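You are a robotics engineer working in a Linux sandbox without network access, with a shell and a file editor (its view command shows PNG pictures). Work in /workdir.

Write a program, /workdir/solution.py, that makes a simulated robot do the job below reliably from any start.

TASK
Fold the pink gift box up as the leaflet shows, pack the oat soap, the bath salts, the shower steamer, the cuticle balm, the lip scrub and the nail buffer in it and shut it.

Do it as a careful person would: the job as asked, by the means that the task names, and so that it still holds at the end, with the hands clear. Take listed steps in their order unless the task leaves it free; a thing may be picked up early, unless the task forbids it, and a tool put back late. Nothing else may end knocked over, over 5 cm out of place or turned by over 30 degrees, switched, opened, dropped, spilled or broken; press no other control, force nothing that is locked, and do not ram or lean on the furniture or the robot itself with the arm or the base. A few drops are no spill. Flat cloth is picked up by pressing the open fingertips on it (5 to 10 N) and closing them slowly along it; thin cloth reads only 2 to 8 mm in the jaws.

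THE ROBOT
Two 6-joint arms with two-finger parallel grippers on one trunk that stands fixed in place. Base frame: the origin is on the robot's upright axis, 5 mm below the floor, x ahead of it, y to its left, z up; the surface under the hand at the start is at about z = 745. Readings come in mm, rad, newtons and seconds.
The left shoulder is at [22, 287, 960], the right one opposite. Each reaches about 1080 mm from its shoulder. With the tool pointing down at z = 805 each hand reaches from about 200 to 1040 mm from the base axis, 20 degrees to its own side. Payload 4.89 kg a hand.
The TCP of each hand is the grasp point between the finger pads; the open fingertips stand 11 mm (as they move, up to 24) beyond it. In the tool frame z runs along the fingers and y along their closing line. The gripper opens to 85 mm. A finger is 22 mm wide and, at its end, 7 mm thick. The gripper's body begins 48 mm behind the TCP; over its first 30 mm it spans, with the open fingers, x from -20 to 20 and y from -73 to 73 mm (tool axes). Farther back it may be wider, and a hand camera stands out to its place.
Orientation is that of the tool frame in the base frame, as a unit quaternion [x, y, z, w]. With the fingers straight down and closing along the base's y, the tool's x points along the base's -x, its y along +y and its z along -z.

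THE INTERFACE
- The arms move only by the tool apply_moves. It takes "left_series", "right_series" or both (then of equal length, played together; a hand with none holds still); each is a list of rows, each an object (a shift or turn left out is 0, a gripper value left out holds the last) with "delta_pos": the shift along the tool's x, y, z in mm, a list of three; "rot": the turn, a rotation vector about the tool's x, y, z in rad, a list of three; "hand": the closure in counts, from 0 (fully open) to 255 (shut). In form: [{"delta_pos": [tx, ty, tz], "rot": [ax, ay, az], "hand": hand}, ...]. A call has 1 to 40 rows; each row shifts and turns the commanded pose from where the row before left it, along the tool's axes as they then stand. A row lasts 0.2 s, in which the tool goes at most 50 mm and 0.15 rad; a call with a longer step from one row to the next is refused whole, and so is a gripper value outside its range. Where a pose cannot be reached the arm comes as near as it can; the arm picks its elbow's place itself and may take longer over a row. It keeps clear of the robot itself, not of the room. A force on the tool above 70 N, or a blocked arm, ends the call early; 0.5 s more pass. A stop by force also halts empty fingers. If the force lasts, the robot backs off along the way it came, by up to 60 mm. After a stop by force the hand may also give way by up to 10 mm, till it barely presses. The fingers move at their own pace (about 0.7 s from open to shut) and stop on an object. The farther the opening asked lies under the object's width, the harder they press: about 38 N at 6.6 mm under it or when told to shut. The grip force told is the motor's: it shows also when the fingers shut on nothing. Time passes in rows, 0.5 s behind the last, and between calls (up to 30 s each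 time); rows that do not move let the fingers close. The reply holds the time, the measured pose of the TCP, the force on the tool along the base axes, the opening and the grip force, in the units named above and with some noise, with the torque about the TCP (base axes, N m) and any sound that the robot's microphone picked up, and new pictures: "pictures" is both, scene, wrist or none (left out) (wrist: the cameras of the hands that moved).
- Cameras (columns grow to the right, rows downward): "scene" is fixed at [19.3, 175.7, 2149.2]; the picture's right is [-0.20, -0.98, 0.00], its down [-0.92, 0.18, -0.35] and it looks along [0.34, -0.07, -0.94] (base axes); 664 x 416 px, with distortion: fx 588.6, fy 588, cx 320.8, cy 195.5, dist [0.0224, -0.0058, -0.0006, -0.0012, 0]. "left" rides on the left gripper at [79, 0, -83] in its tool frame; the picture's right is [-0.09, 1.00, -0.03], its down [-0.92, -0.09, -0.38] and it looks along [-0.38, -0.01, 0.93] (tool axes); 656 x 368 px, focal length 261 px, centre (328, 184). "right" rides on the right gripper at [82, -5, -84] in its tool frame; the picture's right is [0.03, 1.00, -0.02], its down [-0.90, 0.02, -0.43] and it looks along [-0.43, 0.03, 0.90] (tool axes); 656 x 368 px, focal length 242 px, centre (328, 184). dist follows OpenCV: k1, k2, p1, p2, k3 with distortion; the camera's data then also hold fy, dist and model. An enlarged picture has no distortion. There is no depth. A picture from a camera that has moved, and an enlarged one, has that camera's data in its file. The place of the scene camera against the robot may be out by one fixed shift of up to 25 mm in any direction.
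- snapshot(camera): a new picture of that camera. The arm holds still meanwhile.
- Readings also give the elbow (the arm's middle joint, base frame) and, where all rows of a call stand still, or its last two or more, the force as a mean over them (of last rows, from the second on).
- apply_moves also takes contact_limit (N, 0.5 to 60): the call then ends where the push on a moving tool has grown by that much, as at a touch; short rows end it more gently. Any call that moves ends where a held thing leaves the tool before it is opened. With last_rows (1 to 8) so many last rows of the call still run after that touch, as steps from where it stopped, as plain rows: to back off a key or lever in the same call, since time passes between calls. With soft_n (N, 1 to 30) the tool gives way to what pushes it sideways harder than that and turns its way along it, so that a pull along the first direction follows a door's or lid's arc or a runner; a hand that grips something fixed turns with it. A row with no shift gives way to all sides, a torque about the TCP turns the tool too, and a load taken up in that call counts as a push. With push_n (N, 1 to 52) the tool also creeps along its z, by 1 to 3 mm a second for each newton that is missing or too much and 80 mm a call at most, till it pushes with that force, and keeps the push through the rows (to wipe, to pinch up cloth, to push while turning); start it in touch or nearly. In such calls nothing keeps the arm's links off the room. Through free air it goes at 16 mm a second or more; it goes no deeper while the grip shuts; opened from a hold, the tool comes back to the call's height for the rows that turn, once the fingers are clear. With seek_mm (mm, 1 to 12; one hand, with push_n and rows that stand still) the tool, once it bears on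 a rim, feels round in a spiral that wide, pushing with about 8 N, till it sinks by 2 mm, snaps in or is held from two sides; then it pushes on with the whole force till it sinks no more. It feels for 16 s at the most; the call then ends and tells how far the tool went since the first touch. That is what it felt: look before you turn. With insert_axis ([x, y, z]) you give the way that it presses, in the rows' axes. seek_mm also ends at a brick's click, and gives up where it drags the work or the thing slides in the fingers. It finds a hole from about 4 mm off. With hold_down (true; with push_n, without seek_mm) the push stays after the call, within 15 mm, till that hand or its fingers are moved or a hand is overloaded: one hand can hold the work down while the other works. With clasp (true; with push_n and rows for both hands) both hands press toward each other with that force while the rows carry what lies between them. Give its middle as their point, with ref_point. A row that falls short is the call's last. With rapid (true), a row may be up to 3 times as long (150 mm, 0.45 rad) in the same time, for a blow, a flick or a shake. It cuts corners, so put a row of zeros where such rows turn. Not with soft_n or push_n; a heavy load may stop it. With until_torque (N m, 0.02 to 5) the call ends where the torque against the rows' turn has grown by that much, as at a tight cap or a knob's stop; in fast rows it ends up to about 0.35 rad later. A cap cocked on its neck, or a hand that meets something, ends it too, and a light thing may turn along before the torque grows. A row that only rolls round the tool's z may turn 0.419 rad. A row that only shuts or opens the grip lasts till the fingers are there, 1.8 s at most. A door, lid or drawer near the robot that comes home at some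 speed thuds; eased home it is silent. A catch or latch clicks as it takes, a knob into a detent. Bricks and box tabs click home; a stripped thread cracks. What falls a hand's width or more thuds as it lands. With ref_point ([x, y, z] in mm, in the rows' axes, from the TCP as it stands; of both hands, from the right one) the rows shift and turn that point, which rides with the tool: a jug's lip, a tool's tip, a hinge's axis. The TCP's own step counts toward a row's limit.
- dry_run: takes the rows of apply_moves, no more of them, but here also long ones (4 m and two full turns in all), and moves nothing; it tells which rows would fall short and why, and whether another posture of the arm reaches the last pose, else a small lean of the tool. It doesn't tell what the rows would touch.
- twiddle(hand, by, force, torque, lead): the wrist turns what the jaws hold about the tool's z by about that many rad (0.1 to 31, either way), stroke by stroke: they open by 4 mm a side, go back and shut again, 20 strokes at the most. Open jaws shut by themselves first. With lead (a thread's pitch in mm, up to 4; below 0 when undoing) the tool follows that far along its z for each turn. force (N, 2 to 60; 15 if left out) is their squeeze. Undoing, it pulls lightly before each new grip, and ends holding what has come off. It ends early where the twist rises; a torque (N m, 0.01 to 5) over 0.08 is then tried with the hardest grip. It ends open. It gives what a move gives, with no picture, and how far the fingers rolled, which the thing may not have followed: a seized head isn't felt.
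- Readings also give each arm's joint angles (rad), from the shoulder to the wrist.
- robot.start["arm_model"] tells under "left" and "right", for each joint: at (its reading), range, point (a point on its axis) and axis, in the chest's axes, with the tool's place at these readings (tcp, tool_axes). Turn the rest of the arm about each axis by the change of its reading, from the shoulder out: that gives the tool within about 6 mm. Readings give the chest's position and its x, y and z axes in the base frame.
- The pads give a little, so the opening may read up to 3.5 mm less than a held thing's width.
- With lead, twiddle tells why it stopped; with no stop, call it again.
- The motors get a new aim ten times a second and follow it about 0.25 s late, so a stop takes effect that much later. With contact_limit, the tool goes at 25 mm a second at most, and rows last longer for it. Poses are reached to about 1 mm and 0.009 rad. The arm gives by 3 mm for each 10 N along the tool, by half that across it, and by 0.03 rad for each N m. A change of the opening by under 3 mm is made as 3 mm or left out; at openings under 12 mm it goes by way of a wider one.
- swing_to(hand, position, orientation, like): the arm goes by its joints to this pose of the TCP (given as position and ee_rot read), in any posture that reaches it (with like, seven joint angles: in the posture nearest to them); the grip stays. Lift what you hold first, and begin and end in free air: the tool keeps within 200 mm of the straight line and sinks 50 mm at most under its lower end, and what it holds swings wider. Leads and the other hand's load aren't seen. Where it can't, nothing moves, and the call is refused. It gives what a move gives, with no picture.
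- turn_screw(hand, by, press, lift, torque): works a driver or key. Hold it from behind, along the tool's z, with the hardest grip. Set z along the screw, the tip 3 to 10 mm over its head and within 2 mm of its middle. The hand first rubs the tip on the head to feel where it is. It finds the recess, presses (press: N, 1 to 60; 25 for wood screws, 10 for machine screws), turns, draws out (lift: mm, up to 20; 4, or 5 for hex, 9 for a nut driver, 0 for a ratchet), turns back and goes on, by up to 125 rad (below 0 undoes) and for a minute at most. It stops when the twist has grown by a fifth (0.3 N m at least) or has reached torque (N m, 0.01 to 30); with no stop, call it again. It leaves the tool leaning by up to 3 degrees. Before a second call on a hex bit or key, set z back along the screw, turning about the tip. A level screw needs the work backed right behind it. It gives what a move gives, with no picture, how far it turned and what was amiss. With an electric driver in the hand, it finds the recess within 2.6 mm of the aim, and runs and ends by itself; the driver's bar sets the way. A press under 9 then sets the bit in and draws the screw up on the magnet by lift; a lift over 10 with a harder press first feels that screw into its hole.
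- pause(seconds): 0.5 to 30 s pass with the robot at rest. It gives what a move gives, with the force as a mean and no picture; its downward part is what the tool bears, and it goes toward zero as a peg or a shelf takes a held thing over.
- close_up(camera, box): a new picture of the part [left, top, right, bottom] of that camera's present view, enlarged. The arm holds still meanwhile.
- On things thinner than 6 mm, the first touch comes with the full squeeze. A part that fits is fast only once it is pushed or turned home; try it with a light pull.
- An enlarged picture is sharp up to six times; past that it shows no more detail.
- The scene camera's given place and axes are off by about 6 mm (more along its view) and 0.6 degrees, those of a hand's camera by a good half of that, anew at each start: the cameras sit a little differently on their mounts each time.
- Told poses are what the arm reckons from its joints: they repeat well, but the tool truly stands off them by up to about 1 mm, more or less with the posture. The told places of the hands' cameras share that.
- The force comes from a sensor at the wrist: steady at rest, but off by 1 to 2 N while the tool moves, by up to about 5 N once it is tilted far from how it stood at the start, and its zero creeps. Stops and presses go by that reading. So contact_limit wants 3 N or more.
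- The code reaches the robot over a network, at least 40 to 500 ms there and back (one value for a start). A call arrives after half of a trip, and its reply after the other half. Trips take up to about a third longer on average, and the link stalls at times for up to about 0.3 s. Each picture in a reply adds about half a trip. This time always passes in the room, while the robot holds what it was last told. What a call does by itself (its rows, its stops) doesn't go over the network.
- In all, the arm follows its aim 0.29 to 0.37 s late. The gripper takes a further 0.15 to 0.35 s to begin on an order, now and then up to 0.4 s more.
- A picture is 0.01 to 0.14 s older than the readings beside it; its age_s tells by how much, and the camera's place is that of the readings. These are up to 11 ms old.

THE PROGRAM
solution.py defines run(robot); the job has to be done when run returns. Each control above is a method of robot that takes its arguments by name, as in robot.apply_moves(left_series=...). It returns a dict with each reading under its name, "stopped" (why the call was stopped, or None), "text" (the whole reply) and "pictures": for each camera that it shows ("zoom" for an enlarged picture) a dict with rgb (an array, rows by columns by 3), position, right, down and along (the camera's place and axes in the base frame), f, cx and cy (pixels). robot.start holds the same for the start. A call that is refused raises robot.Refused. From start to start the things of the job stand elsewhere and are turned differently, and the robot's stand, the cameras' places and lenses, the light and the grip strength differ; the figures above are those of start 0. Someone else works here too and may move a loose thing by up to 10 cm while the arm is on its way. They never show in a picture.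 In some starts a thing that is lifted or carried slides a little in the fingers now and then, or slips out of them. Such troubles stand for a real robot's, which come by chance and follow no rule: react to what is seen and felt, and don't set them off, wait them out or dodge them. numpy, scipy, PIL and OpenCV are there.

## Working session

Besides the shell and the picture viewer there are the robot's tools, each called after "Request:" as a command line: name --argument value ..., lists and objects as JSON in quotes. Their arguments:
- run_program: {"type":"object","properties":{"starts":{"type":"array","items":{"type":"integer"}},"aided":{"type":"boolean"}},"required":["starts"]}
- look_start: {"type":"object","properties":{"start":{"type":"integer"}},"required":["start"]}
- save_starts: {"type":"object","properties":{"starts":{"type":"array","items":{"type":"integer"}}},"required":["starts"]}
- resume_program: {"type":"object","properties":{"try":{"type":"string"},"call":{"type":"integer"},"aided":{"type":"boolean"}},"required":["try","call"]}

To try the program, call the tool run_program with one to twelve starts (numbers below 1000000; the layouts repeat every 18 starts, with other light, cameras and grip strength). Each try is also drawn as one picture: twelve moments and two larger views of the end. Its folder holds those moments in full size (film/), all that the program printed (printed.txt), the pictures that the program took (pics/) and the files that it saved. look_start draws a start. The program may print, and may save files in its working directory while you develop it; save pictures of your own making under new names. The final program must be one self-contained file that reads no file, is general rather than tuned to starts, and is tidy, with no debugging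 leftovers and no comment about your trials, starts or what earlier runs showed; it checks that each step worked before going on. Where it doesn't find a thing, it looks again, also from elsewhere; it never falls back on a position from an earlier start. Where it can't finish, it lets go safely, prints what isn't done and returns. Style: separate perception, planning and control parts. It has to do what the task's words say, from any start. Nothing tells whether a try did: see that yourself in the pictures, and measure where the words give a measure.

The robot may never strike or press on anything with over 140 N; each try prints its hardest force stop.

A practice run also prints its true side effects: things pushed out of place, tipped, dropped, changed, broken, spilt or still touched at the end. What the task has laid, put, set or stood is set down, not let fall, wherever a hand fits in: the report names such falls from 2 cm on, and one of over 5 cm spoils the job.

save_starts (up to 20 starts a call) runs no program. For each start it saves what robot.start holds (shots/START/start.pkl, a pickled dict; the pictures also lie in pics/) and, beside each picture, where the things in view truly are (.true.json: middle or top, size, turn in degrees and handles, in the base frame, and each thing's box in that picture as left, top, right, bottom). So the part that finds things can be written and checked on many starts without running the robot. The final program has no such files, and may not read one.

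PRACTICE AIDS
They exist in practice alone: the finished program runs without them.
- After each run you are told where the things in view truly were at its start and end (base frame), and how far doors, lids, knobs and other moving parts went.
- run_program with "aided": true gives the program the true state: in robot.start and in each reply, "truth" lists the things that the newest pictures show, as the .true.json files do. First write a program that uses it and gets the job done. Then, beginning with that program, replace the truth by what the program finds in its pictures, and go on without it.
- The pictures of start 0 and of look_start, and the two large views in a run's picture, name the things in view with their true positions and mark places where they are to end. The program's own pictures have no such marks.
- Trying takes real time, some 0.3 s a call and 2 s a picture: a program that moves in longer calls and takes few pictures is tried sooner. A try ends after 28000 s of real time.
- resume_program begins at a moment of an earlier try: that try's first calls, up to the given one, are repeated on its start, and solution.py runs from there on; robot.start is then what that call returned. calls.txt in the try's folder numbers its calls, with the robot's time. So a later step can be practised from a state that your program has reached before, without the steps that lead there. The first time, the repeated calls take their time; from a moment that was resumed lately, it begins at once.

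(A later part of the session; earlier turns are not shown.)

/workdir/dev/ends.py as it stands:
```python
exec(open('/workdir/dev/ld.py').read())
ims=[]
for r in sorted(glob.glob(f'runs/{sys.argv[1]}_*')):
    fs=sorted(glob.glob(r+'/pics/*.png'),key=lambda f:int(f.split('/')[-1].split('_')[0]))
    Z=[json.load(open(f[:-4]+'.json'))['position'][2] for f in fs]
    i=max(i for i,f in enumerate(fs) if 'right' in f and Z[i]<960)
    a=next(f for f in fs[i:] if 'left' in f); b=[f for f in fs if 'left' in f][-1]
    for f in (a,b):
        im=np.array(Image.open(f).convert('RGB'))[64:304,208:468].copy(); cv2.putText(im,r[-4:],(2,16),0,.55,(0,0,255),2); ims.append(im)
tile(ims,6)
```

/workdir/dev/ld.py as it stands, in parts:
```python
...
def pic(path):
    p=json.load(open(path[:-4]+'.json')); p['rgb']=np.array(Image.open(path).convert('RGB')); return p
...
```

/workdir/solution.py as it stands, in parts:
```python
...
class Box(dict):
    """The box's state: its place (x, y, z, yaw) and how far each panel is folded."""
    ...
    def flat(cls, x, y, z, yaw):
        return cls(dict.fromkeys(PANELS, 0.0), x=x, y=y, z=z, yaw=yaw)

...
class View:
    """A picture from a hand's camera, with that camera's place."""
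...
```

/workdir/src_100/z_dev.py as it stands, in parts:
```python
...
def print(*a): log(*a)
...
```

Request:
run_program --starts '[5005,5006,5009,5011,5012,5014,5016,5017,5019,5021,5010,5015]'

```text
start 5005: the program ran to its end; ended at 1248 s after 561 calls; force stops 0; side effects: none; picture: runs/100_start5005/film.png
truly, at the start (base frame, mm): pink gift box middle [692.0, 199.0, 736.0], turned -7.0 degrees; oat soap middle [623.0, -135.0, 751.0], turned 80.0 degrees; pink gift box inside top [692.0, 200.0, 737.0], turned -7.0 degrees; bath salts middle [647.0, -204.0, 754.0], turned -177.0 degrees; shower steamer middle [705.0, -84.0, 752.0], turned -160.0 degrees; cuticle balm middle [739.0, -185.0, 750.0], turned 61.0 degrees; lip scrub middle [792.0, -96.0, 751.0], turned -150.0 degrees; nail buffer middle [813.0, -146.0, 751.0], turned 98.0 degrees; pink gift box left front ear middle [557.0, 99.0, 736.0], turned to -0.0 degrees (shut 90.0, open 0.0); pink gift box left side middle [571.0, 214.0, 736.0], turned to 0.0 degrees (shut 90.0, open 0.0); pink gift box front wall middle [677.0, 84.0, 736.0], turned to -0.0 degrees (shut 90.0, open 0.0); pink gift box wall top middle [674.0, 56.0, 736.0], turned to -0.0 degrees (shut 90.0, open 0.0); pink gift box inner wall middle [670.0, 28.0, 736.0], turned to 0.0 degrees (shut 90.0, open 0.0); pink gift box left back ear middle [586.0, 328.0, 736.0], turned to 0.0 degrees (shut 90.0, open 0.0); pink gift box back wall middle [707.0, 314.0, 736.0], turned to -0.0 degrees (shut 90.0, open 0.0); pink gift box right front ear middle [798.0, 68.0, 736.0], turned to -0.0 degrees (shut 90.0, open 0.0)
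truly, at the end (base frame, mm): 
truly, parts that move: pink gift box left front ear turns from 90 (shut) to 0 (open) degrees: -0 at the start, -46 to 155.8 on the way, 89.6 at the end; pink gift box left side turns from 90 (shut) to 0 (open) degrees: 0 at the start, 0 to 153.9 on the way, 90.4 at the end; pink gift box front wall turns from 90 (shut) to 0 (open) degrees: -0 at the start, -0 to 90.7 on the way, 89.5 at the end; pink gift box wall top turns from 90 (shut) to 0 (open) degrees: -0 at the start, -0.1 to 102.9 on the way, 88.6 at the end; pink gift box inner wall turns from 90 (shut) to 0 (open) degrees: 0 at the start, -0.4 to 94.9 on the way, 90.6 at the end; pink gift box left back ear turns from 90 (shut) to 0 (open) degrees: 0 at the start, -45.9 to 156.1 on the way, 91.3 at the end; pink gift box back wall turns from 90 (shut) to 0 (open) degrees: -0 at the start, -0.2 to 88 on the way, 87.8 at the end; pink gift box right front ear turns from 90 (shut) to 0 (open) degrees: -0 at the start, -45 to 153.3 on the way, 89.6 at the end
done: find the blank and the things
done: fold the side walls up
done: turn the front ears in
done: fold the front wall over the ears
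done: turn the back ears in
done: fold the back wall
done: fold the lid's wings and tuck flap
done: pack the things
done: shut the lid
done: leave the box well on the table

start 5006: the program ran to its end; ended at 1267 s after 573 calls; force stops 0; side effects: none; picture: runs/100_start5006/film.png
truly, at the start (base frame, mm): pink gift box middle [784.0, 174.0, 750.0], turned -11.0 degrees; oat soap middle [707.0, -135.0, 766.0], turned -57.0 degrees; pink gift box inside top [785.0, 176.0, 751.0], turned -11.0 degrees; bath salts middle [732.0, -187.0, 768.0], turned -47.0 degrees; shower steamer middle [799.0, -151.0, 768.0], turned 41.0 degrees; cuticle balm middle [792.0, -85.0, 764.0], turned 84.0 degrees; lip scrub middle [862.0, -89.0, 766.0], turned 154.0 degrees; nail buffer middle [911.0, -138.0, 766.0], turned -1.0 degrees; pink gift box left side middle [664.0, 197.0, 750.0], turned to 0.0 degrees (shut 90.0, open 0.0); pink gift box left front ear middle [643.0, 83.0, 750.0], turned to -0.0 degrees (shut 90.0, open 0.0); pink gift box left back ear middle [686.0, 310.0, 750.0], turned to 0.0 degrees (shut 90.0, open 0.0); pink gift box front wall middle [763.0, 61.0, 750.0], turned to -0.0 degrees (shut 90.0, open 0.0); pink gift box wall top middle [757.0, 33.0, 750.0], turned to -0.0 degrees (shut 90.0, open 0.0); pink gift box back wall middle [806.0, 288.0, 750.0], turned to -0.0 degrees (shut 90.0, open 0.0); pink gift box inner wall middle [752.0, 5.0, 750.0], turned to -0.0 degrees (shut 90.0, open 0.0); pink gift box left lid wing middle [717.0, 423.0, 750.0], turned to 0.0 degrees (shut 90.0, open 0.0)
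truly, at the end (base frame, mm): 
truly, parts that move: pink gift box left side turns from 90 (shut) to 0 (open) degrees: 0 at the start, 0 to 154.3 on the way, 90.3 at the end; pink gift box left front ear turns from 90 (shut) to 0 (open) degrees: -0 at the start, -47.7 to 154.2 on the way, 89.6 at the end; pink gift box left back ear turns from 90 (shut) to 0 (open) degrees: 0 at the start, -47.6 to 156.7 on the way, 91.4 at the end; pink gift box front wall turns from 90 (shut) to 0 (open) degrees: -0 at the start, -0.2 to 90.6 on the way, 89.5 at the end; pink gift box wall top turns from 90 (shut) to 0 (open) degrees: -0 at the start, -0.2 to 102.4 on the way, 88.5 at the end; pink gift box back wall turns from 90 (shut) to 0 (open) degrees: -0 at the start, -0.1 to 87.9 on the way, 87.9 at the end; pink gift box inner wall turns from 90 (shut) to 0 (open) degrees: -0 at the start, -0.2 to 94.2 on the way, 90.7 at the end; pink gift box left lid wing turns from 90 (shut) to 0 (open) degrees: 0 at the start, 0 to 154.5 on the way, 92.4 at the end
done: find the blank and the things
done: fold the side walls up
done: turn the front ears in
done: fold the front wall over the ears
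done: turn the back ears in
done: fold the back wall
done: fold the lid's wings and tuck flap
done: pack the things
done: shut the lid
done: leave the box well on the table

start 5009: the program ran to its end; ended at 1093 s after 555 calls; force stops 0; side effects: none; picture: runs/100_start5009/film.png
truly, at the start (base frame, mm): pink gift box middle [597.0, 249.0, 742.0], turned 3.0 degrees; oat soap middle [717.0, -76.0, 758.0], turned -1.0 degrees; pink gift box inside top [597.0, 250.0, 743.0], turned 3.0 degrees; bath salts middle [652.0, -28.0, 759.0], turned -152.0 degrees; shower steamer middle [645.0, -249.0, 759.0], turned -85.0 degrees; cuticle balm middle [617.0, -124.0, 757.0], turned -166.0 degrees; lip scrub middle [680.0, -160.0, 757.0], turned -152.0 degrees; nail buffer middle [598.0, -203.0, 758.0], turned -73.0 degrees; pink gift box front wall middle [604.0, 134.0, 742.0], turned to -0.0 degrees (shut 90.0, open 0.0); pink gift box wall top middle [606.0, 105.0, 742.0], turned to -0.0 degrees (shut 90.0, open 0.0); pink gift box inner wall middle [607.0, 77.0, 742.0], turned to -0.0 degrees (shut 90.0, open 0.0); pink gift box right front ear middle [726.0, 140.0, 742.0], turned to -0.0 degrees (shut 90.0, open 0.0); pink gift box right side middle [719.0, 256.0, 742.0], turned to 0.0 degrees (shut 90.0, open 0.0); pink gift box left front ear middle [482.0, 125.0, 742.0], turned to -0.0 degrees (shut 90.0, open 0.0); pink gift box left side middle [475.0, 242.0, 742.0], turned to -0.0 degrees (shut 90.0, open 0.0); pink gift box back wall middle [590.0, 365.0, 742.0], turned to -0.0 degrees (shut 90.0, open 0.0)
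truly, at the end (base frame, mm): pink gift box left back ear middle [521.0, 295.0, 768.0], turned to 90.5 degrees (shut 90.0, open 0.0); gift board middle [644.0, -132.0, 744.0], turned 159.0 degrees; pink gift box back wall middle [589.0, 303.0, 768.0], turned to 87.8 degrees (shut 90.0, open 0.0)
truly, parts that move: pink gift box front wall turns from 90 (shut) to 0 (open) degrees: -0 at the start, -0 to 90.6 on the way, 89.5 at the end; pink gift box wall top turns from 90 (shut) to 0 (open) degrees: -0 at the start, -0.3 to 100.6 on the way, 88.5 at the end; pink gift box inner wall turns from 90 (shut) to 0 (open) degrees: -0 at the start, -0.8 to 105.7 on the way, 90.7 at the end; pink gift box right front ear turns from 90 (shut) to 0 (open) degrees: -0 at the start, -46.7 to 153 on the way, 89.6 at the end; pink gift box right side turns from 90 (shut) to 0 (open) degrees: 0 at the start, 0 to 154 on the way, 90.1 at the end; pink gift box left front ear turns from 90 (shut) to 0 (open) degrees: -0 at the start, -51 to 153.6 on the way, 89.6 at the end; pink gift box left side turns from 90 (shut) to 0 (open) degrees: -0 at the start, -0 to 155.1 on the way, 90.2 at the end; pink gift box back wall turns from 90 (shut) to 0 (open) degrees: -0 at the start, -0.1 to 87.8 on the way, 87.8 at the end
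done: find the blank and the things
done: fold the side walls up
done: turn the front ears in
done: fold the front wall over the ears
done: turn the back ears in
done: fold the back wall
done: fold the lid's wings and tuck flap
setback with the nail buffer: the grip was amiss
done: pack the things
done: shut the lid
done: leave the box well on the table

start 5011: the program ran to its end; ended at 1127 s after 572 calls; force stops 0; side effects: none; picture: runs/100_start5011/film.png
truly, at the start (base frame, mm): pink gift box middle [331.0, 104.0, 738.0], turned 5.0 degrees; oat soap middle [389.0, -135.0, 755.0], turned 85.0 degrees; pink gift box inside top [330.0, 105.0, 739.0], turned 5.0 degrees; bath salts middle [321.0, -138.0, 756.0], turned -83.0 degrees; shower steamer middle [371.0, -247.0, 755.0], turned 137.0 degrees; cuticle balm middle [307.0, -259.0, 753.0], turned -96.0 degrees; lip scrub middle [373.0, -334.0, 754.0], turned -37.0 degrees; nail buffer middle [310.0, -322.0, 754.0], turned 66.0 degrees; gift box leaflet middle [754.0, 55.0, 870.0], turned -99.0 degrees; coral towel middle [580.0, -449.0, 759.0], its own corners [[538.0, -336.0, 743.0], [501.0, -445.0, 743.0], [483.0, -564.0, 744.0], [570.0, -355.0, 780.0]], 29% lying open; pink gift box right front ear middle [463.0, -1.0, 738.0], turned to -0.0 degrees (shut 90.0, open 0.0); pink gift box right side middle [452.0, 115.0, 738.0], turned to 0.0 degrees (shut 90.0, open 0.0); pink gift box right back ear middle [441.0, 229.0, 738.0], turned to 0.0 degrees (shut 90.0, open 0.0); pink gift box front wall middle [341.0, -12.0, 738.0], turned to -0.0 degrees (shut 90.0, open 0.0); pink gift box wall top middle [344.0, -40.0, 738.0], turned to -0.0 degrees (shut 90.0, open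 0.0); gift board middle [344.0, -251.0, 740.0], turned 176.0 degrees
truly, at the end (base frame, mm): pink gift box middle [408.0, 102.0, 738.0], turned -21.0 degrees; gift board middle [344.0, -251.0, 740.0], turned 176.0 degrees; coral towel middle [580.0, -449.0, 759.0], its own corners [[538.0, -336.0, 743.0], [501.0, -445.0, 743.0], [483.0, -564.0, 744.0], [570.0, -355.0, 780.0]], 29% lying open; pink gift box wall top middle [376.0, 21.0, 790.0], turned to 88.8 degrees (shut 90.0, open 0.0)
truly, parts that move: pink gift box right front ear turns from 90 (shut) to 0 (open) degrees: -0 at the start, -43 to 153.3 on the way, 89.6 at the end; pink gift box right side turns from 90 (shut) to 0 (open) degrees: 0 at the start, 0 to 153.2 on the way, 90.5 at the end; pink gift box right back ear turns from 90 (shut) to 0 (open) degrees: 0 at the start, -42.9 to 155.5 on the way, 91.2 at the end; pink gift box front wall turns from 90 (shut) to 0 (open) degrees: -0 at the start, -0 to 90.6 on the way, 89.5 at the end; pink gift box wall top turns from 90 (shut) to 0 (open) degrees: -0 at the start, -0.1 to 102.8 on the way, 88.8 at the end; pink gift box inner wall turns from 90 (shut) to 0 (open) degrees: -0 at the start, -0.3 to 94.7 on the way, 90.4 at the end; pink gift box back wall turns from 90 (shut) to 0 (open) degrees: -0 at the start, -0.2 to 87.8 on the way, 87.8 at the end; pink gift box left side turns from 90 (shut) to 0 (open) degrees: -0 at the start, -0 to 154.8 on the way, 90.3 at the end
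done: find the blank and the things
done: fold the side walls up
done: turn the front ears in
done: fold the front wall over the ears
done: turn the back ears in
done: fold the back wall
done: fold the lid's wings and tuck flap
done: pack the things
done: shut the lid
done: leave the box well on the table

start 5012: the program ran to its end; ended at 1311 s after 569 calls; force stops 0; side effects: none; picture: runs/100_start5012/film.png
truly, at the start (base frame, mm): pink gift box middle [467.0, 229.0, 738.0], turned -4.0 degrees; oat soap middle [439.0, -43.0, 754.0], turned -131.0 degrees; pink gift box inside top [468.0, 230.0, 739.0], turned -4.0 degrees; bath salts middle [516.0, -63.0, 755.0], turned -105.0 degrees; shower steamer middle [474.0, -147.0, 755.0], turned -10.0 degrees; cuticle balm middle [387.0, -109.0, 753.0], turned -128.0 degrees; lip scrub middle [426.0, -222.0, 754.0], turned -68.0 degrees; nail buffer middle [346.0, -217.0, 755.0], turned -158.0 degrees; coral towel middle [646.0, -333.0, 758.0], its own corners [[616.0, -217.0, 743.0], [568.0, -321.0, 743.0], [538.0, -438.0, 744.0], [646.0, -239.0, 779.0]], 29% lying open; gift box leaflet middle [786.0, 237.0, 869.0], turned -102.0 degrees; pink gift box right side middle [589.0, 220.0, 738.0], turned to 0.0 degrees (shut 90.0, open 0.0); pink gift box right front ear middle [580.0, 104.0, 738.0], turned to -0.0 degrees (shut 90.0, open 0.0); pink gift box right back ear middle [598.0, 335.0, 738.0], turned to 0.0 degrees (shut 90.0, open 0.0); pink gift box front wall middle [459.0, 114.0, 738.0], turned to -0.0 degrees (shut 90.0, open 0.0); pink gift box back wall middle [476.0, 345.0, 738.0], turned to -0.0 degrees (shut 90.0, open 0.0); pink gift box wall top middle [456.0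, 85.0, 738.0], turned to -0.0 degrees (shut 90.0, open 0.0)
truly, at the end (base frame, mm): gift board middle [423.0, -141.0, 740.0], turned 152.0 degrees; coral towel middle [646.0, -333.0, 758.0], its own corners [[616.0, -217.0, 743.0], [568.0, -321.0, 743.0], [538.0, -438.0, 744.0], [646.0, -239.0, 779.0]], 29% lying open; pink gift box back wall middle [493.0, 318.0, 764.0], turned to 87.7 degrees (shut 90.0, open 0.0)
truly, parts that move: pink gift box right side turns from 90 (shut) to 0 (open) degrees: 0 at the start, 0 to 154.3 on the way, 90.2 at the end; pink gift box right front ear turns from 90 (shut) to 0 (open) degrees: -0 at the start, -47.9 to 153.3 on the way, 89.6 at the end; pink gift box right back ear turns from 90 (shut) to 0 (open) degrees: 0 at the start, -47.8 to 154.8 on the way, 90.7 at the end; pink gift box front wall turns from 90 (shut) to 0 (open) degrees: -0 at the start, -0.2 to 90.5 on the way, 89.5 at the end; pink gift box back wall turns from 90 (shut) to 0 (open) degrees: -0 at the start, -0.3 to 87.7 on the way, 87.7 at the end; pink gift box wall top turns from 90 (shut) to 0 (open) degrees: -0 at the start, -0.2 to 99.8 on the way, 88.9 at the end; pink gift box lid turns from 90 (shut) to 0 (open) degrees: 0 at the start, -2.3 to 91.8 on the way, 91.8 at the end; pink gift box lid flap turns from 90 (shut) to 0 (open) degrees: 0 at the start, 0 to 136.1 on the way, 88 at the end
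done: find the blank and the things
done: fold the side walls up
done: turn the front ears in
done: fold the front wall over the ears
done: turn the back ears in
done: fold the back wall
done: fold the lid's wings and tuck flap
done: pack the things
done: shut the lid
done: leave the box well on the table

start 5014: the program ran to its end; ended at 1116 s after 565 calls; force stops 0; side effects: none; picture: runs/100_start5014/film.png
truly, at the start (base frame, mm): pink gift box middle [707.0, 206.0, 748.0], turned -8.0 degrees; oat soap middle [740.0, -108.0, 765.0], turned 16.0 degrees; pink gift box inside top [708.0, 207.0, 749.0], turned -8.0 degrees; bath salts middle [755.0, -176.0, 766.0], turned -102.0 degrees; shower steamer middle [828.0, -149.0, 765.0], turned -88.0 degrees; cuticle balm middle [812.0, -98.0, 763.0], turned -102.0 degrees; lip scrub middle [919.0, -69.0, 764.0], turned 43.0 degrees; nail buffer middle [892.0, -165.0, 764.0], turned -146.0 degrees; pink gift box left side middle [586.0, 222.0, 748.0], turned to -0.0 degrees (shut 90.0, open 0.0); pink gift box back wall middle [722.0, 320.0, 748.0], turned to -0.0 degrees (shut 90.0, open 0.0); pink gift box left back ear middle [602.0, 336.0, 748.0], turned to 0.0 degrees (shut 90.0, open 0.0); pink gift box front wall middle [692.0, 91.0, 748.0], turned to -0.0 degrees (shut 90.0, open 0.0); pink gift box left front ear middle [571.0, 106.0, 748.0], turned to -0.0 degrees (shut 90.0, open 0.0); pink gift box wall top middle [688.0, 63.0, 748.0], turned to -0.0 degrees (shut 90.0, open 0.0); pink gift box right side middle [828.0, 190.0, 748.0], turned to 0.0 degrees (shut 90.0, open 0.0); pink gift box inner wall middle [685.0, 35.0, 748.0], turned to -0.0 degrees (shut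 90.0, open 0.0)
truly, at the end (base frame, mm): 
truly, parts that move: pink gift box left side turns from 90 (shut) to 0 (open) degrees: -0 at the start, -0 to 154.4 on the way, 91.2 at the end; pink gift box back wall turns from 90 (shut) to 0 (open) degrees: -0 at the start, -0.2 to 87.8 on the way, 87.8 at the end; pink gift box left back ear turns from 90 (shut) to 0 (open) degrees: 0 at the start, -48.3 to 157.2 on the way, 91.4 at the end; pink gift box front wall turns from 90 (shut) to 0 (open) degrees: -0 at the start, -0.2 to 90.6 on the way, 89.5 at the end; pink gift box left front ear turns from 90 (shut) to 0 (open) degrees: -0 at the start, -48.3 to 157.9 on the way, 89.6 at the end; pink gift box wall top turns from 90 (shut) to 0 (open) degrees: -0 at the start, -0.4 to 102.4 on the way, 88.7 at the end; pink gift box right side turns from 90 (shut) to 0 (open) degrees: 0 at the start, 0 to 153.3 on the way, 90 at the end; pink gift box inner wall turns from 90 (shut) to 0 (open) degrees: -0 at the start, -0 to 105.8 on the way, 90.5 at the end
done: find the blank and the things
done: fold the side walls up
done: turn the front ears in
done: fold the front wall over the ears
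done: turn the back ears in
done: fold the back wall
done: fold the lid's wings and tuck flap
done: pack the things
done: shut the lid
done: leave the box well on the table

start 5016: the program ran to its end; ended at 1213 s after 588 calls; force stops 0; side effects: none; picture: runs/100_start5016/film.png
truly, at the start (base frame, mm): pink gift box middle [802.0, 130.0, 744.0], turned 25.0 degrees; oat soap middle [774.0, -58.0, 762.0], turned -178.0 degrees; pink gift box inside top [802.0, 131.0, 745.0], turned 25.0 degrees; bath salts middle [777.0, -128.0, 762.0], turned -69.0 degrees; shower steamer middle [848.0, -64.0, 762.0], turned -66.0 degrees; cuticle balm middle [955.0, -66.0, 759.0], turned -142.0 degrees; lip scrub middle [851.0, -122.0, 761.0], turned 114.0 degrees; nail buffer middle [928.0, -144.0, 760.0], turned -92.0 degrees; pink gift box left back ear middle [643.0, 183.0, 744.0], turned to 0.0 degrees (shut 90.0, open 0.0); pink gift box left lid wing middle [602.0, 292.0, 744.0], turned to 0.0 degrees (shut 90.0, open 0.0); pink gift box back wall middle [753.0, 235.0, 744.0], turned to 0.0 degrees (shut 90.0, open 0.0); pink gift box left side middle [692.0, 78.0, 744.0], turned to 0.1 degrees (shut 90.0, open 0.0); pink gift box lid middle [706.0, 336.0, 744.0], turned to 0.0 degrees (shut 90.0, open 0.0); pink gift box left front ear middle [742.0, -27.0, 744.0], turned to 0.0 degrees (shut 90.0, open 0.0); pink gift box lid flap middle [660.0, 434.0, 744.0], turned to -0.0 degrees (shut 90.0, open 0.0); gift board middle [855.0, -109.0, 747.0], turned -99.0 degrees
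truly, at the end (base frame, mm): pink gift box inside top [756.0, 127.0, 745.0], turned 24.0 degrees
truly, parts that move: pink gift box left back ear turns from 90 (shut) to 0 (open) degrees: 0 at the start, -58.5 to 155.6 on the way, 90.7 at the end; pink gift box left lid wing turns from 90 (shut) to 0 (open) degrees: 0 at the start, -5.2 to 156.5 on the way, 93.3 at the end; pink gift box back wall turns from 90 (shut) to 0 (open) degrees: 0 at the start, -0.1 to 87.7 on the way, 87.7 at the end; pink gift box left side turns from 90 (shut) to 0 (open) degrees: 0.1 at the start, -8.5 to 157.1 on the way, 90.4 at the end; pink gift box lid turns from 90 (shut) to 0 (open) degrees: 0 at the start, -2.2 to 92 on the way, 92 at the end; pink gift box left front ear turns from 90 (shut) to 0 (open) degrees: 0 at the start, -58.5 to 153.6 on the way, 89.6 at the end; pink gift box lid flap turns from 90 (shut) to 0 (open) degrees: -0 at the start, -0 to 135 on the way, 87.8 at the end; pink gift box front wall turns from 90 (shut) to 0 (open) degrees: -0 at the start, -0.4 to 90.5 on the way, 89.5 at the end
done: find the blank and the things
done: fold the side walls up
done: turn the front ears in
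done: fold the front wall over the ears
done: turn the back ears in
done: fold the back wall
done: fold the lid's wings and tuck flap
done: pack the things
done: shut the lid
done: leave the box well on the table

start 5017: the program ran to its end; ended at 1201 s after 562 calls; force stops 0; side effects: none; picture: runs/100_start5017/film.png
truly, at the start (base frame, mm): pink gift box middle [840.0, 261.0, 736.0], turned -8.0 degrees; oat soap middle [685.0, -210.0, 753.0], turned -6.0 degrees; pink gift box inside top [840.0, 262.0, 737.0], turned -8.0 degrees; bath salts middle [753.0, -259.0, 755.0], turned -80.0 degrees; shower steamer middle [689.0, -130.0, 754.0], turned -96.0 degrees; cuticle balm middle [772.0, -166.0, 750.0], turned 171.0 degrees; lip scrub middle [693.0, -55.0, 752.0], turned -108.0 degrees; nail buffer middle [777.0, -89.0, 752.0], turned -129.0 degrees; pink gift box left side middle [719.0, 279.0, 736.0], turned to 0.0 degrees (shut 90.0, open 0.0); pink gift box left front ear middle [702.0, 164.0, 736.0], turned to -0.0 degrees (shut 90.0, open 0.0); pink gift box left back ear middle [736.0, 393.0, 736.0], turned to 0.0 degrees (shut 90.0, open 0.0); gift board middle [731.0, -153.0, 738.0], turned -8.0 degrees; pink gift box front wall middle [823.0, 147.0, 736.0], turned to -0.0 degrees (shut 90.0, open 0.0); pink gift box wall top middle [819.0, 118.0, 736.0], turned to -0.0 degrees (shut 90.0, open 0.0); pink gift box back wall middle [857.0, 375.0, 736.0], turned to -0.0 degrees (shut 90.0, open 0.0); pink gift box inner wall middle [815.0, 91.0, 736.0], turned to -0.0 degrees (shut 90.0, open 0.0)
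truly, at the end (base frame, mm): pink gift box inside top [776.0, 146.0, 737.0], turned 13.0 degrees
truly, parts that move: pink gift box left side turns from 90 (shut) to 0 (open) degrees: 0 at the start, 0 to 154.2 on the way, 90.1 at the end; pink gift box left front ear turns from 90 (shut) to 0 (open) degrees: -0 at the start, -47.2 to 154 on the way, 89.6 at the end; pink gift box left back ear turns from 90 (shut) to 0 (open) degrees: 0 at the start, -47.2 to 156.4 on the way, 91.3 at the end; pink gift box front wall turns from 90 (shut) to 0 (open) degrees: -0 at the start, -0.4 to 90.5 on the way, 89.5 at the end; pink gift box wall top turns from 90 (shut) to 0 (open) degrees: -0 at the start, -0.8 to 102.5 on the way, 88.7 at the end; pink gift box back wall turns from 90 (shut) to 0 (open) degrees: -0 at the start, -0.1 to 87.8 on the way, 87.8 at the end; pink gift box inner wall turns from 90 (shut) to 0 (open) degrees: -0 at the start, -1.3 to 105.5 on the way, 90.5 at the end; pink gift box right side turns from 90 (shut) to 0 (open) degrees: 0 at the start, 0 to 153.4 on the way, 90 at the end
done: find the blank and the things
done: fold the side walls up
done: turn the front ears in
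done: fold the front wall over the ears
done: turn the back ears in
done: fold the back wall
done: fold the lid's wings and tuck flap
done: pack the things
done: shut the lid
done: leave the box well on the table

start 5019: the program ran to its end; ended at 1117 s after 584 calls; force stops 0; side effects: none; picture: runs/100_start5019/film.png
truly, at the start (base frame, mm): pink gift box middle [415.0, 150.0, 747.0], turned 15.0 degrees; oat soap middle [365.0, -131.0, 763.0], turned 30.0 degrees; pink gift box inside top [415.0, 151.0, 748.0], turned 15.0 degrees; bath salts middle [387.0, -205.0, 766.0], turned 146.0 degrees; shower steamer middle [450.0, -133.0, 764.0], turned 176.0 degrees; cuticle balm middle [464.0, -191.0, 762.0], turned -80.0 degrees; lip scrub middle [532.0, -134.0, 764.0], turned 115.0 degrees; nail buffer middle [561.0, -228.0, 763.0], turned 122.0 degrees; pink gift box right side middle [533.0, 182.0, 747.0], turned to 0.0 degrees (shut 90.0, open 0.0); pink gift box right front ear middle [563.0, 69.0, 747.0], turned to -0.0 degrees (shut 90.0, open 0.0); gift board middle [463.0, -174.0, 749.0], turned -93.0 degrees; pink gift box front wall middle [446.0, 38.0, 747.0], turned to -0.0 degrees (shut 90.0, open 0.0); gift box leaflet middle [777.0, 62.0, 879.0], turned -101.0 degrees; pink gift box right back ear middle [502.0, 293.0, 747.0], turned to 0.0 degrees (shut 90.0, open 0.0); pink gift box wall top middle [453.0, 11.0, 747.0], turned to -0.0 degrees (shut 90.0, open 0.0); pink gift box inner wall middle [461.0, -16.0, 747.0], turned to -0.0 degrees (shut 90.0, open 0.0)
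truly, at the end (base frame, mm): gift board middle [463.0, -174.0, 749.0], turned -93.0 degrees; coral towel middle [666.0, -418.0, 768.0], its own corners [[619.0, -307.0, 752.0], [587.0, -417.0, 753.0], [575.0, -538.0, 754.0], [651.0, -324.0, 789.0]], 29% lying open
truly, parts that move: pink gift box right side turns from 90 (shut) to 0 (open) degrees: 0 at the start, 0 to 154.3 on the way, 90.2 at the end; pink gift box right front ear turns from 90 (shut) to 0 (open) degrees: -0 at the start, -48 to 153.1 on the way, 89.6 at the end; pink gift box front wall turns from 90 (shut) to 0 (open) degrees: -0 at the start, -0.2 to 90.5 on the way, 89.5 at the end; pink gift box right back ear turns from 90 (shut) to 0 (open) degrees: 0 at the start, -47.9 to 154.6 on the way, 90.8 at the end; pink gift box wall top turns from 90 (shut) to 0 (open) degrees: -0 at the start, -1.8 to 100.5 on the way, 88.8 at the end; pink gift box inner wall turns from 90 (shut) to 0 (open) degrees: -0 at the start, -2.8 to 106.7 on the way, 90.4 at the end; pink gift box right lid wing turns from 90 (shut) to 0 (open) degrees: 0 at the start, 0 to 154.1 on the way, 92.1 at the end; pink gift box back wall turns from 90 (shut) to 0 (open) degrees: -0 at the start, -0 to 87.8 on the way, 87.8 at the end
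done: find the blank and the things
done: fold the side walls up
done: turn the front ears in
done: fold the front wall over the ears
done: turn the back ears in
done: fold the back wall
done: fold the lid's wings and tuck flap
done: pack the things
done: shut the lid
done: leave the box well on the table

start 5021: the program ran to its end; ended at 1270 s after 574 calls; force stops 0; side effects: none; picture: runs/100_start5021/film.png
truly, at the start (base frame, mm): pink gift box middle [417.0, 233.0, 743.0], turned 14.0 degrees; oat soap middle [382.0, -219.0, 758.0], turned 150.0 degrees; pink gift box inside top [417.0, 234.0, 744.0], turned 14.0 degrees; bath salts middle [448.0, -249.0, 760.0], turned 81.0 degrees; shower steamer middle [380.0, -147.0, 761.0], turned 177.0 degrees; cuticle balm middle [467.0, -158.0, 757.0], turned 18.0 degrees; lip scrub middle [386.0, -27.0, 758.0], turned 63.0 degrees; nail buffer middle [480.0, -57.0, 758.0], turned -176.0 degrees; coral towel middle [629.0, -348.0, 764.0], its own corners [[593.0, -233.0, 748.0], [550.0, -339.0, 749.0], [526.0, -457.0, 750.0], [624.0, -253.0, 785.0]], 29% lying open; gift box leaflet middle [752.0, 126.0, 875.0], turned -100.0 degrees; pink gift box right front ear middle [563.0, 148.0, 743.0], turned to -0.0 degrees (shut 90.0, open 0.0); pink gift box front wall middle [445.0, 121.0, 743.0], turned to -0.0 degrees (shut 90.0, open 0.0); pink gift box wall top middle [451.0, 93.0, 743.0], turned to -0.0 degrees (shut 90.0, open 0.0); pink gift box inner wall middle [458.0, 66.0, 743.0], turned to -0.0 degrees (shut 90.0, open 0.0); pink gift box right side middle [536.0, 262.0, 743.0], turned to 0.0 degrees (shut 90.0, open 0.0); gift board middle [420.0, -143.0, 745.0], turned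 -5.0 degrees
truly, at the end (base frame, mm): pink gift box middle [420.0, 191.0, 743.0], turned -19.0 degrees; gift board middle [420.0, -143.0, 745.0], turned -5.0 degrees; coral towel middle [629.0, -348.0, 764.0], its own corners [[593.0, -233.0, 748.0], [550.0, -339.0, 749.0], [526.0, -457.0, 750.0], [624.0, -253.0, 785.0]], 29% lying open
truly, parts that move: pink gift box right front ear turns from 90 (shut) to 0 (open) degrees: -0 at the start, -43.2 to 151.7 on the way, 89.6 at the end; pink gift box front wall turns from 90 (shut) to 0 (open) degrees: -0 at the start, -0.2 to 90.5 on the way, 89.5 at the end; pink gift box wall top turns from 90 (shut) to 0 (open) degrees: -0 at the start, -0.4 to 102.8 on the way, 88.5 at the end; pink gift box inner wall turns from 90 (shut) to 0 (open) degrees: -0 at the start, -0.9 to 106.1 on the way, 90.7 at the end; pink gift box right side turns from 90 (shut) to 0 (open) degrees: 0 at the start, 0 to 153.2 on the way, 90 at the end; pink gift box right lid wing turns from 90 (shut) to 0 (open) degrees: 0 at the start, 0 to 154.5 on the way, 92.3 at the end; pink gift box right back ear turns from 90 (shut) to 0 (open) degrees: 0 at the start, -43.1 to 155.6 on the way, 91.2 at the end; pink gift box lid turns from 90 (shut) to 0 (open) degrees: -0 at the start, -2.4 to 92.3 on the way, 92.3 at the end
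done: find the blank and the things
done: fold the side walls up
done: turn the front ears in
done: fold the front wall over the ears
done: turn the back ears in
done: fold the back wall
done: fold the lid's wings and tuck flap
done: pack the things
done: shut the lid
done: leave the box well on the table

start 5010: the program ran to its end; ended at 1236 s after 549 calls; force stops 0; side effects: none; picture: runs/100_start5010/film.png
truly, at the start (base frame, mm): pink gift box middle [471.0, 97.0, 738.0], turned 1.0 degrees; oat soap middle [409.0, -171.0, 753.0], turned 84.0 degrees; pink gift box inside top [471.0, 98.0, 739.0], turned 1.0 degrees; bath salts middle [410.0, -234.0, 755.0], turned -143.0 degrees; shower steamer middle [474.0, -192.0, 755.0], turned -153.0 degrees; cuticle balm middle [477.0, -263.0, 752.0], turned 123.0 degrees; lip scrub middle [562.0, -190.0, 755.0], turned -54.0 degrees; nail buffer middle [561.0, -247.0, 754.0], turned 106.0 degrees; coral towel middle [645.0, -448.0, 758.0], its own corners [[607.0, -334.0, 743.0], [566.0, -441.0, 743.0], [543.0, -560.0, 744.0], [638.0, -354.0, 779.0]], 29% lying open; pink gift box right front ear middle [594.0, -18.0, 738.0], turned to -0.0 degrees (shut 90.0, open 0.0); pink gift box right side middle [593.0, 99.0, 738.0], turned to 0.0 degrees (shut 90.0, open 0.0); pink gift box front wall middle [472.0, -19.0, 738.0], turned to -0.0 degrees (shut 90.0, open 0.0); gift box leaflet middle [800.0, -25.0, 870.0], turned -98.0 degrees; pink gift box wall top middle [473.0, -47.0, 738.0], turned to -0.0 degrees (shut 90.0, open 0.0); pink gift box inner wall middle [473.0, -75.0, 738.0], turned to -0.0 degrees (shut 90.0, open 0.0); pink gift box right back ear middle [591.0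, 214.0, 738.0], turned to 0.0 degrees (shut 90.0, open 0.0)
truly, at the end (base frame, mm): pink gift box inside top [472.0, 55.0, 739.0], turned -1.0 degrees; gift board middle [490.0, -209.0, 740.0], turned -93.0 degrees; pink gift box wall top middle [470.0, -33.0, 790.0], turned to 88.3 degrees (shut 90.0, open 0.0); pink gift box front wall middle [470.0, -36.0, 764.0], turned to 89.5 degrees (shut 90.0, open 0.0); coral towel middle [645.0, -448.0, 758.0], its own corners [[607.0, -334.0, 743.0], [566.0, -441.0, 743.0], [543.0, -560.0, 744.0], [638.0, -354.0, 779.0]], 29% lying open; pink gift box lid flap middle [471.0, -27.0, 768.0], turned to 87.6 degrees (shut 90.0, open 0.0); pink gift box inner wall middle [471.0, -30.0, 764.0], turned to 90.9 degrees (shut 90.0, open 0.0)
truly, parts that move: pink gift box right front ear turns from 90 (shut) to 0 (open) degrees: -0 at the start, -44 to 152.1 on the way, 89.6 at the end; pink gift box right side turns from 90 (shut) to 0 (open) degrees: 0 at the start, 0 to 153.4 on the way, 90.3 at the end; pink gift box front wall turns from 90 (shut) to 0 (open) degrees: -0 at the start, -0 to 90.5 on the way, 89.5 at the end; pink gift box wall top turns from 90 (shut) to 0 (open) degrees: -0 at the start, -0 to 102.4 on the way, 88.3 at the end; pink gift box inner wall turns from 90 (shut) to 0 (open) degrees: -0 at the start, -0.1 to 105.5 on the way, 90.9 at the end; pink gift box right back ear turns from 90 (shut) to 0 (open) degrees: 0 at the start, -43.9 to 157.2 on the way, 91.5 at the end; pink gift box lid flap turns from 90 (shut) to 0 (open) degrees: 0 at the start, 0 to 134.6 on the way, 87.6 at the end; pink gift box right lid wing turns from 90 (shut) to 0 (open) degrees: 0 at the start, 0 to 155.5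 on the way, 92.8 at the end
done: find the blank and the things
done: fold the side walls up
done: turn the front ears in
done: fold the front wall over the ears
done: turn the back ears in
done: fold the back wall
done: fold the lid's wings and tuck flap
setback with the lip scrub: a finger came down on something
done: pack the things
done: shut the lid
done: leave the box well on the table

start 5015: the program ran to its end; ended at 1193 s after 580 calls; force stops 0; side effects: none; picture: runs/100_start5015/film.png
truly, at the start (base frame, mm): pink gift box middle [420.0, 267.0, 734.0], turned -2.0 degrees; oat soap middle [278.0, 14.0, 749.0], turned 98.0 degrees; pink gift box inside top [420.0, 268.0, 735.0], turned -2.0 degrees; bath salts middle [292.0, -81.0, 751.0], turned -6.0 degrees; shower steamer middle [374.0, 17.0, 751.0], turned -8.0 degrees; cuticle balm middle [346.0, -77.0, 748.0], turned -128.0 degrees; lip scrub middle [448.0, -21.0, 749.0], turned -39.0 degrees; nail buffer middle [460.0, -74.0, 750.0], turned 115.0 degrees; gift box leaflet middle [712.0, 248.0, 866.0], turned -90.0 degrees; coral towel middle [589.0, -270.0, 755.0], its own corners [[549.0, -157.0, 739.0], [510.0, -264.0, 740.0], [489.0, -383.0, 741.0], [581.0, -176.0, 776.0]], 29% lying open; pink gift box right side middle [542.0, 263.0, 734.0], turned to 0.0 degrees (shut 90.0, open 0.0); pink gift box right back ear middle [546.0, 378.0, 734.0], turned to 0.0 degrees (shut 90.0, open 0.0); pink gift box right front ear middle [538.0, 147.0, 734.0], turned to -0.0 degrees (shut 90.0, open 0.0); pink gift box back wall middle [424.0, 383.0, 734.0], turned to -0.0 degrees (shut 90.0, open 0.0); pink gift box right lid wing middle [541.0, 495.0, 734.0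], turned to 0.0 degrees (shut 90.0, open 0.0); pink gift box front wall middle [417.0, 152.0, 734.0], turned to -0.0 degrees (shut 90.0, open 0.0)
truly, at the end (base frame, mm): pink gift box inside top [381.0, 269.0, 735.0], turned -18.0 degrees; coral towel middle [589.0, -270.0, 755.0], its own corners [[549.0, -157.0, 739.0], [510.0, -264.0, 740.0], [489.0, -383.0, 741.0], [581.0, -176.0, 776.0]], 29% lying open; pink gift box back wall middle [410.0, 354.0, 760.0], turned to 87.8 degrees (shut 90.0, open 0.0); pink gift box lid middle [383.0, 273.0, 786.0], turned to 92.4 degrees (shut 90.0, open 0.0); gift board middle [370.0, -43.0, 736.0], turned -90.0 degrees
truly, parts that move: pink gift box right side turns from 90 (shut) to 0 (open) degrees: 0 at the start, 0 to 152.8 on the way, 90.3 at the end; pink gift box right back ear turns from 90 (shut) to 0 (open) degrees: 0 at the start, -41.5 to 155.5 on the way, 90.8 at the end; pink gift box right front ear turns from 90 (shut) to 0 (open) degrees: -0 at the start, -41.5 to 154.2 on the way, 89.6 at the end; pink gift box back wall turns from 90 (shut) to 0 (open) degrees: -0 at the start, -0.1 to 87.8 on the way, 87.8 at the end; pink gift box right lid wing turns from 90 (shut) to 0 (open) degrees: 0 at the start, 0 to 154.2 on the way, 92.1 at the end; pink gift box front wall turns from 90 (shut) to 0 (open) degrees: -0 at the start, -0.3 to 90.5 on the way, 89.5 at the end; pink gift box lid turns from 90 (shut) to 0 (open) degrees: 0 at the start, -2.3 to 92.4 on the way, 92.4 at the end; pink gift box left side turns from 90 (shut) to 0 (open) degrees: 0 at the start, 0 to 153.2 on the way, 90.4 at the end
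done: find the blank and the things
done: fold the side walls up
done: turn the front ears in
done: fold the front wall over the ears
done: turn the back ears in
done: fold the back wall
done: fold the lid's wings and tuck flap
done: pack the things
done: shut the lid
done: leave the box well on the table
```

```bash
cd /workdir; python3 - <<'E'
s=open('/workdir/dev/ends.py').read()
s=s.replace("im=np.array(Image.open(f).convert('RGB'))[64:304,208:468].copy();","""im=np.array(Image.open(f).convert('RGB'))
        if f==a: im=im[30:310,165:445]
        else:
            v=View('left',pic(f),np.zeros(6),Box.flat(700,3000,740,0)); n,lab,st,c=cv2.connectedComponentsWithStats(cv2.erode(v.pink.astype(np.uint8),np.ones((9,9)))); k=1+np.argmax(st[1:,4]); x=int(np.clip(c[k,0]-140,0,376)); im=im[30:310,x:x+280]
        im=cv2.resize(im,(230,230));""")
open('/workdir/dev/ends.py','w').write(s)
E
python3 dev/ends.py 100; cmp solution.py final_100.py
```

```text
(no output)
```

View /tmp/a.png

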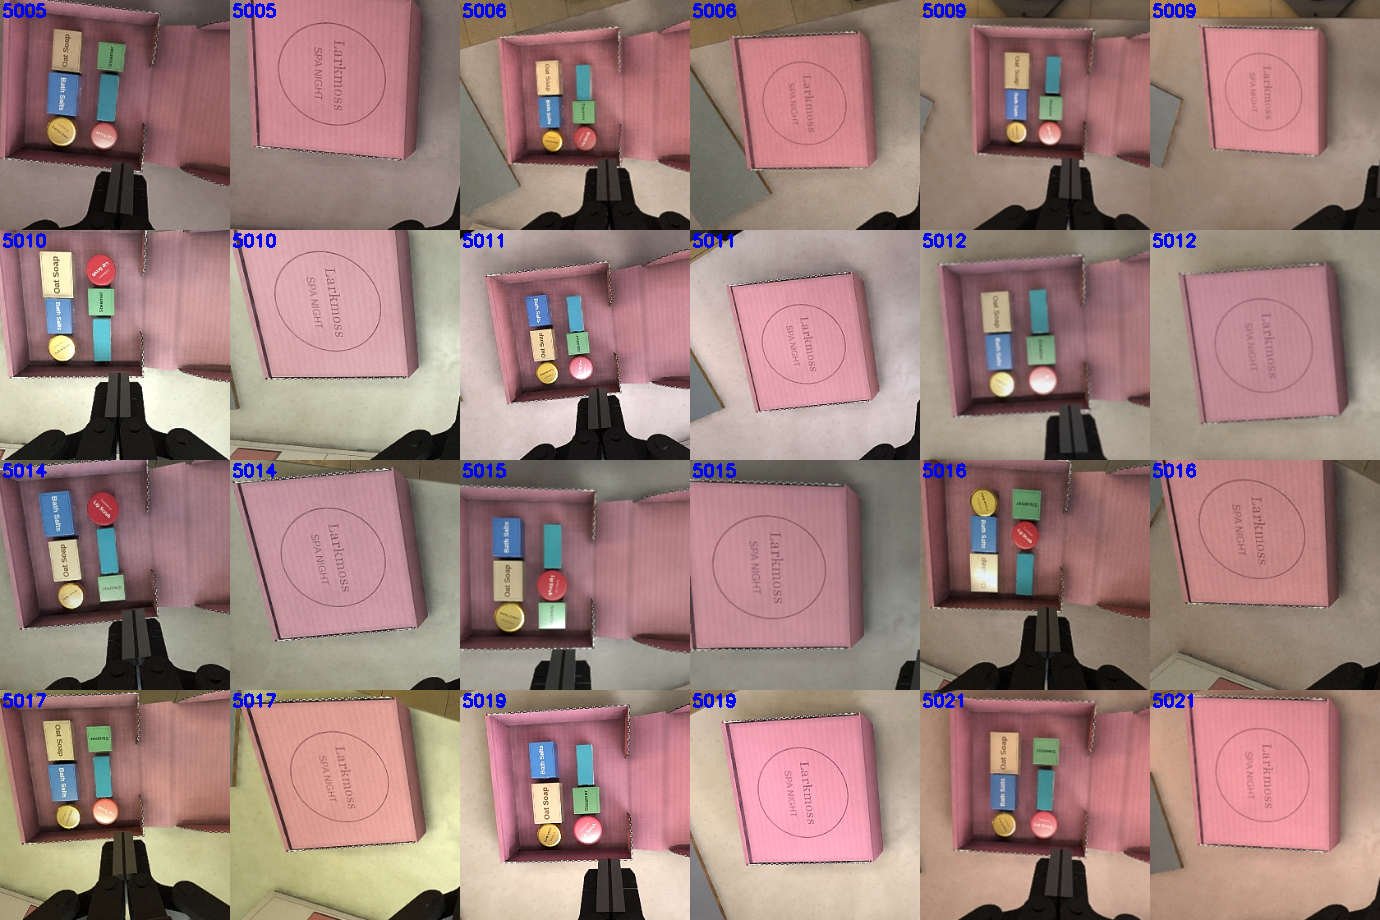

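```bash
cd /workdir; cmp solution.py final_100.py && cmp solution.py runs/100_start5005/solution.py && echo same as tried; python3 -m py_compile solution.py; wc -l solution.py; grep -n -i -E "\bopen\(|pickle|truth|debug|trial|TODO|layout|imwrite|\.save\(|\blog\(['\"f]" solution.py | head; grep -n "print(" solution.py | cut -c1-110
cat > /tmp/v.py <<'E'
import json,numpy as np,cv2
from PIL import Image
ims=[]
for s in (0,4,6,7,8,11,14,15,17,104,105,107,1013,50007,25,43):
    d=json.load(open(f'shots/{s}/pics/000_scene.true.json')); d=d if isinstance(d,list) else d['things']
    t=[t for t in d if 'leaflet' in t['name']]
    if not t: continue
    l,u,r,b=[int(x) for x in t[0]['box']]
    im=cv2.resize(np.array(Image.open(f'shots/{s}/pics/000_scene.png').convert('RGB'))[max(u,0):b,max(l,0):r],(400,250),interpolation=cv2.INTER_CUBIC)
    cv2.putText(im,str(s),(330,20),0,.55,(0,0,255),2); ims.append(im)
ims=(ims+[ims[0]*0]*9)[:9]
Image.fromarray(np.vstack([np.hstack(ims[i:i+3]) for i in (0,3,6)])).save('/tmp/a.png')
E
python3 /tmp/v.py
```

```text
same as tried
2078 solution.py
1852:            print(f"setback: {setback}")
1871:            print(f"setback: {setback}")
1906:            print(f"setback: {reason}")
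2016:                print(f"setback with the {name}: {setback}")
2072:            print(f"done: {steps.pop(0)[0]}")
2074:        print(f"not done, because {reason}: {'; '.join(name for name, _ in steps)}")
2078:        print(f"the hands stay where they are, because {reason}")
```

View /tmp/a.png

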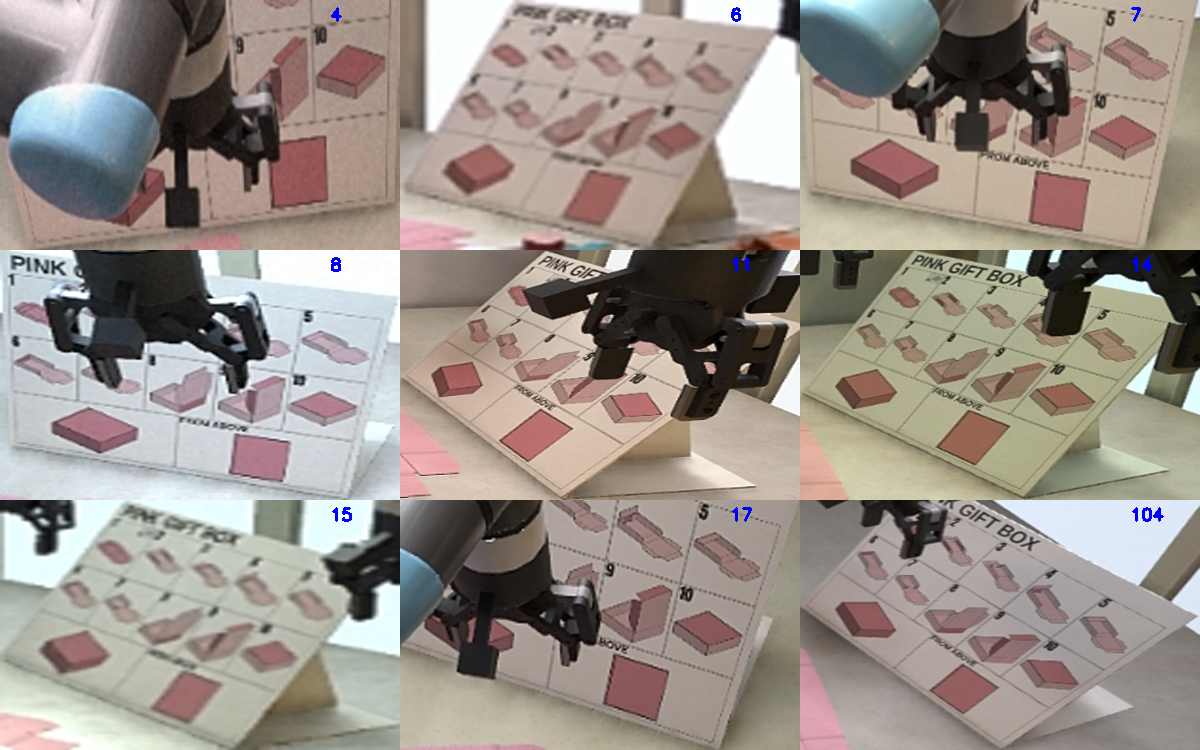

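```bash
cd /workdir && f=$(find . -name final_100.py | head -1) && echo $f && cmp solution.py "$f" && echo identical && python3 -c "import ast;ast.parse(open('solution.py').read());print('parses')" && wc -l solution.py
```

```text
./final_100.py
identical
parses
2078 solution.py
```

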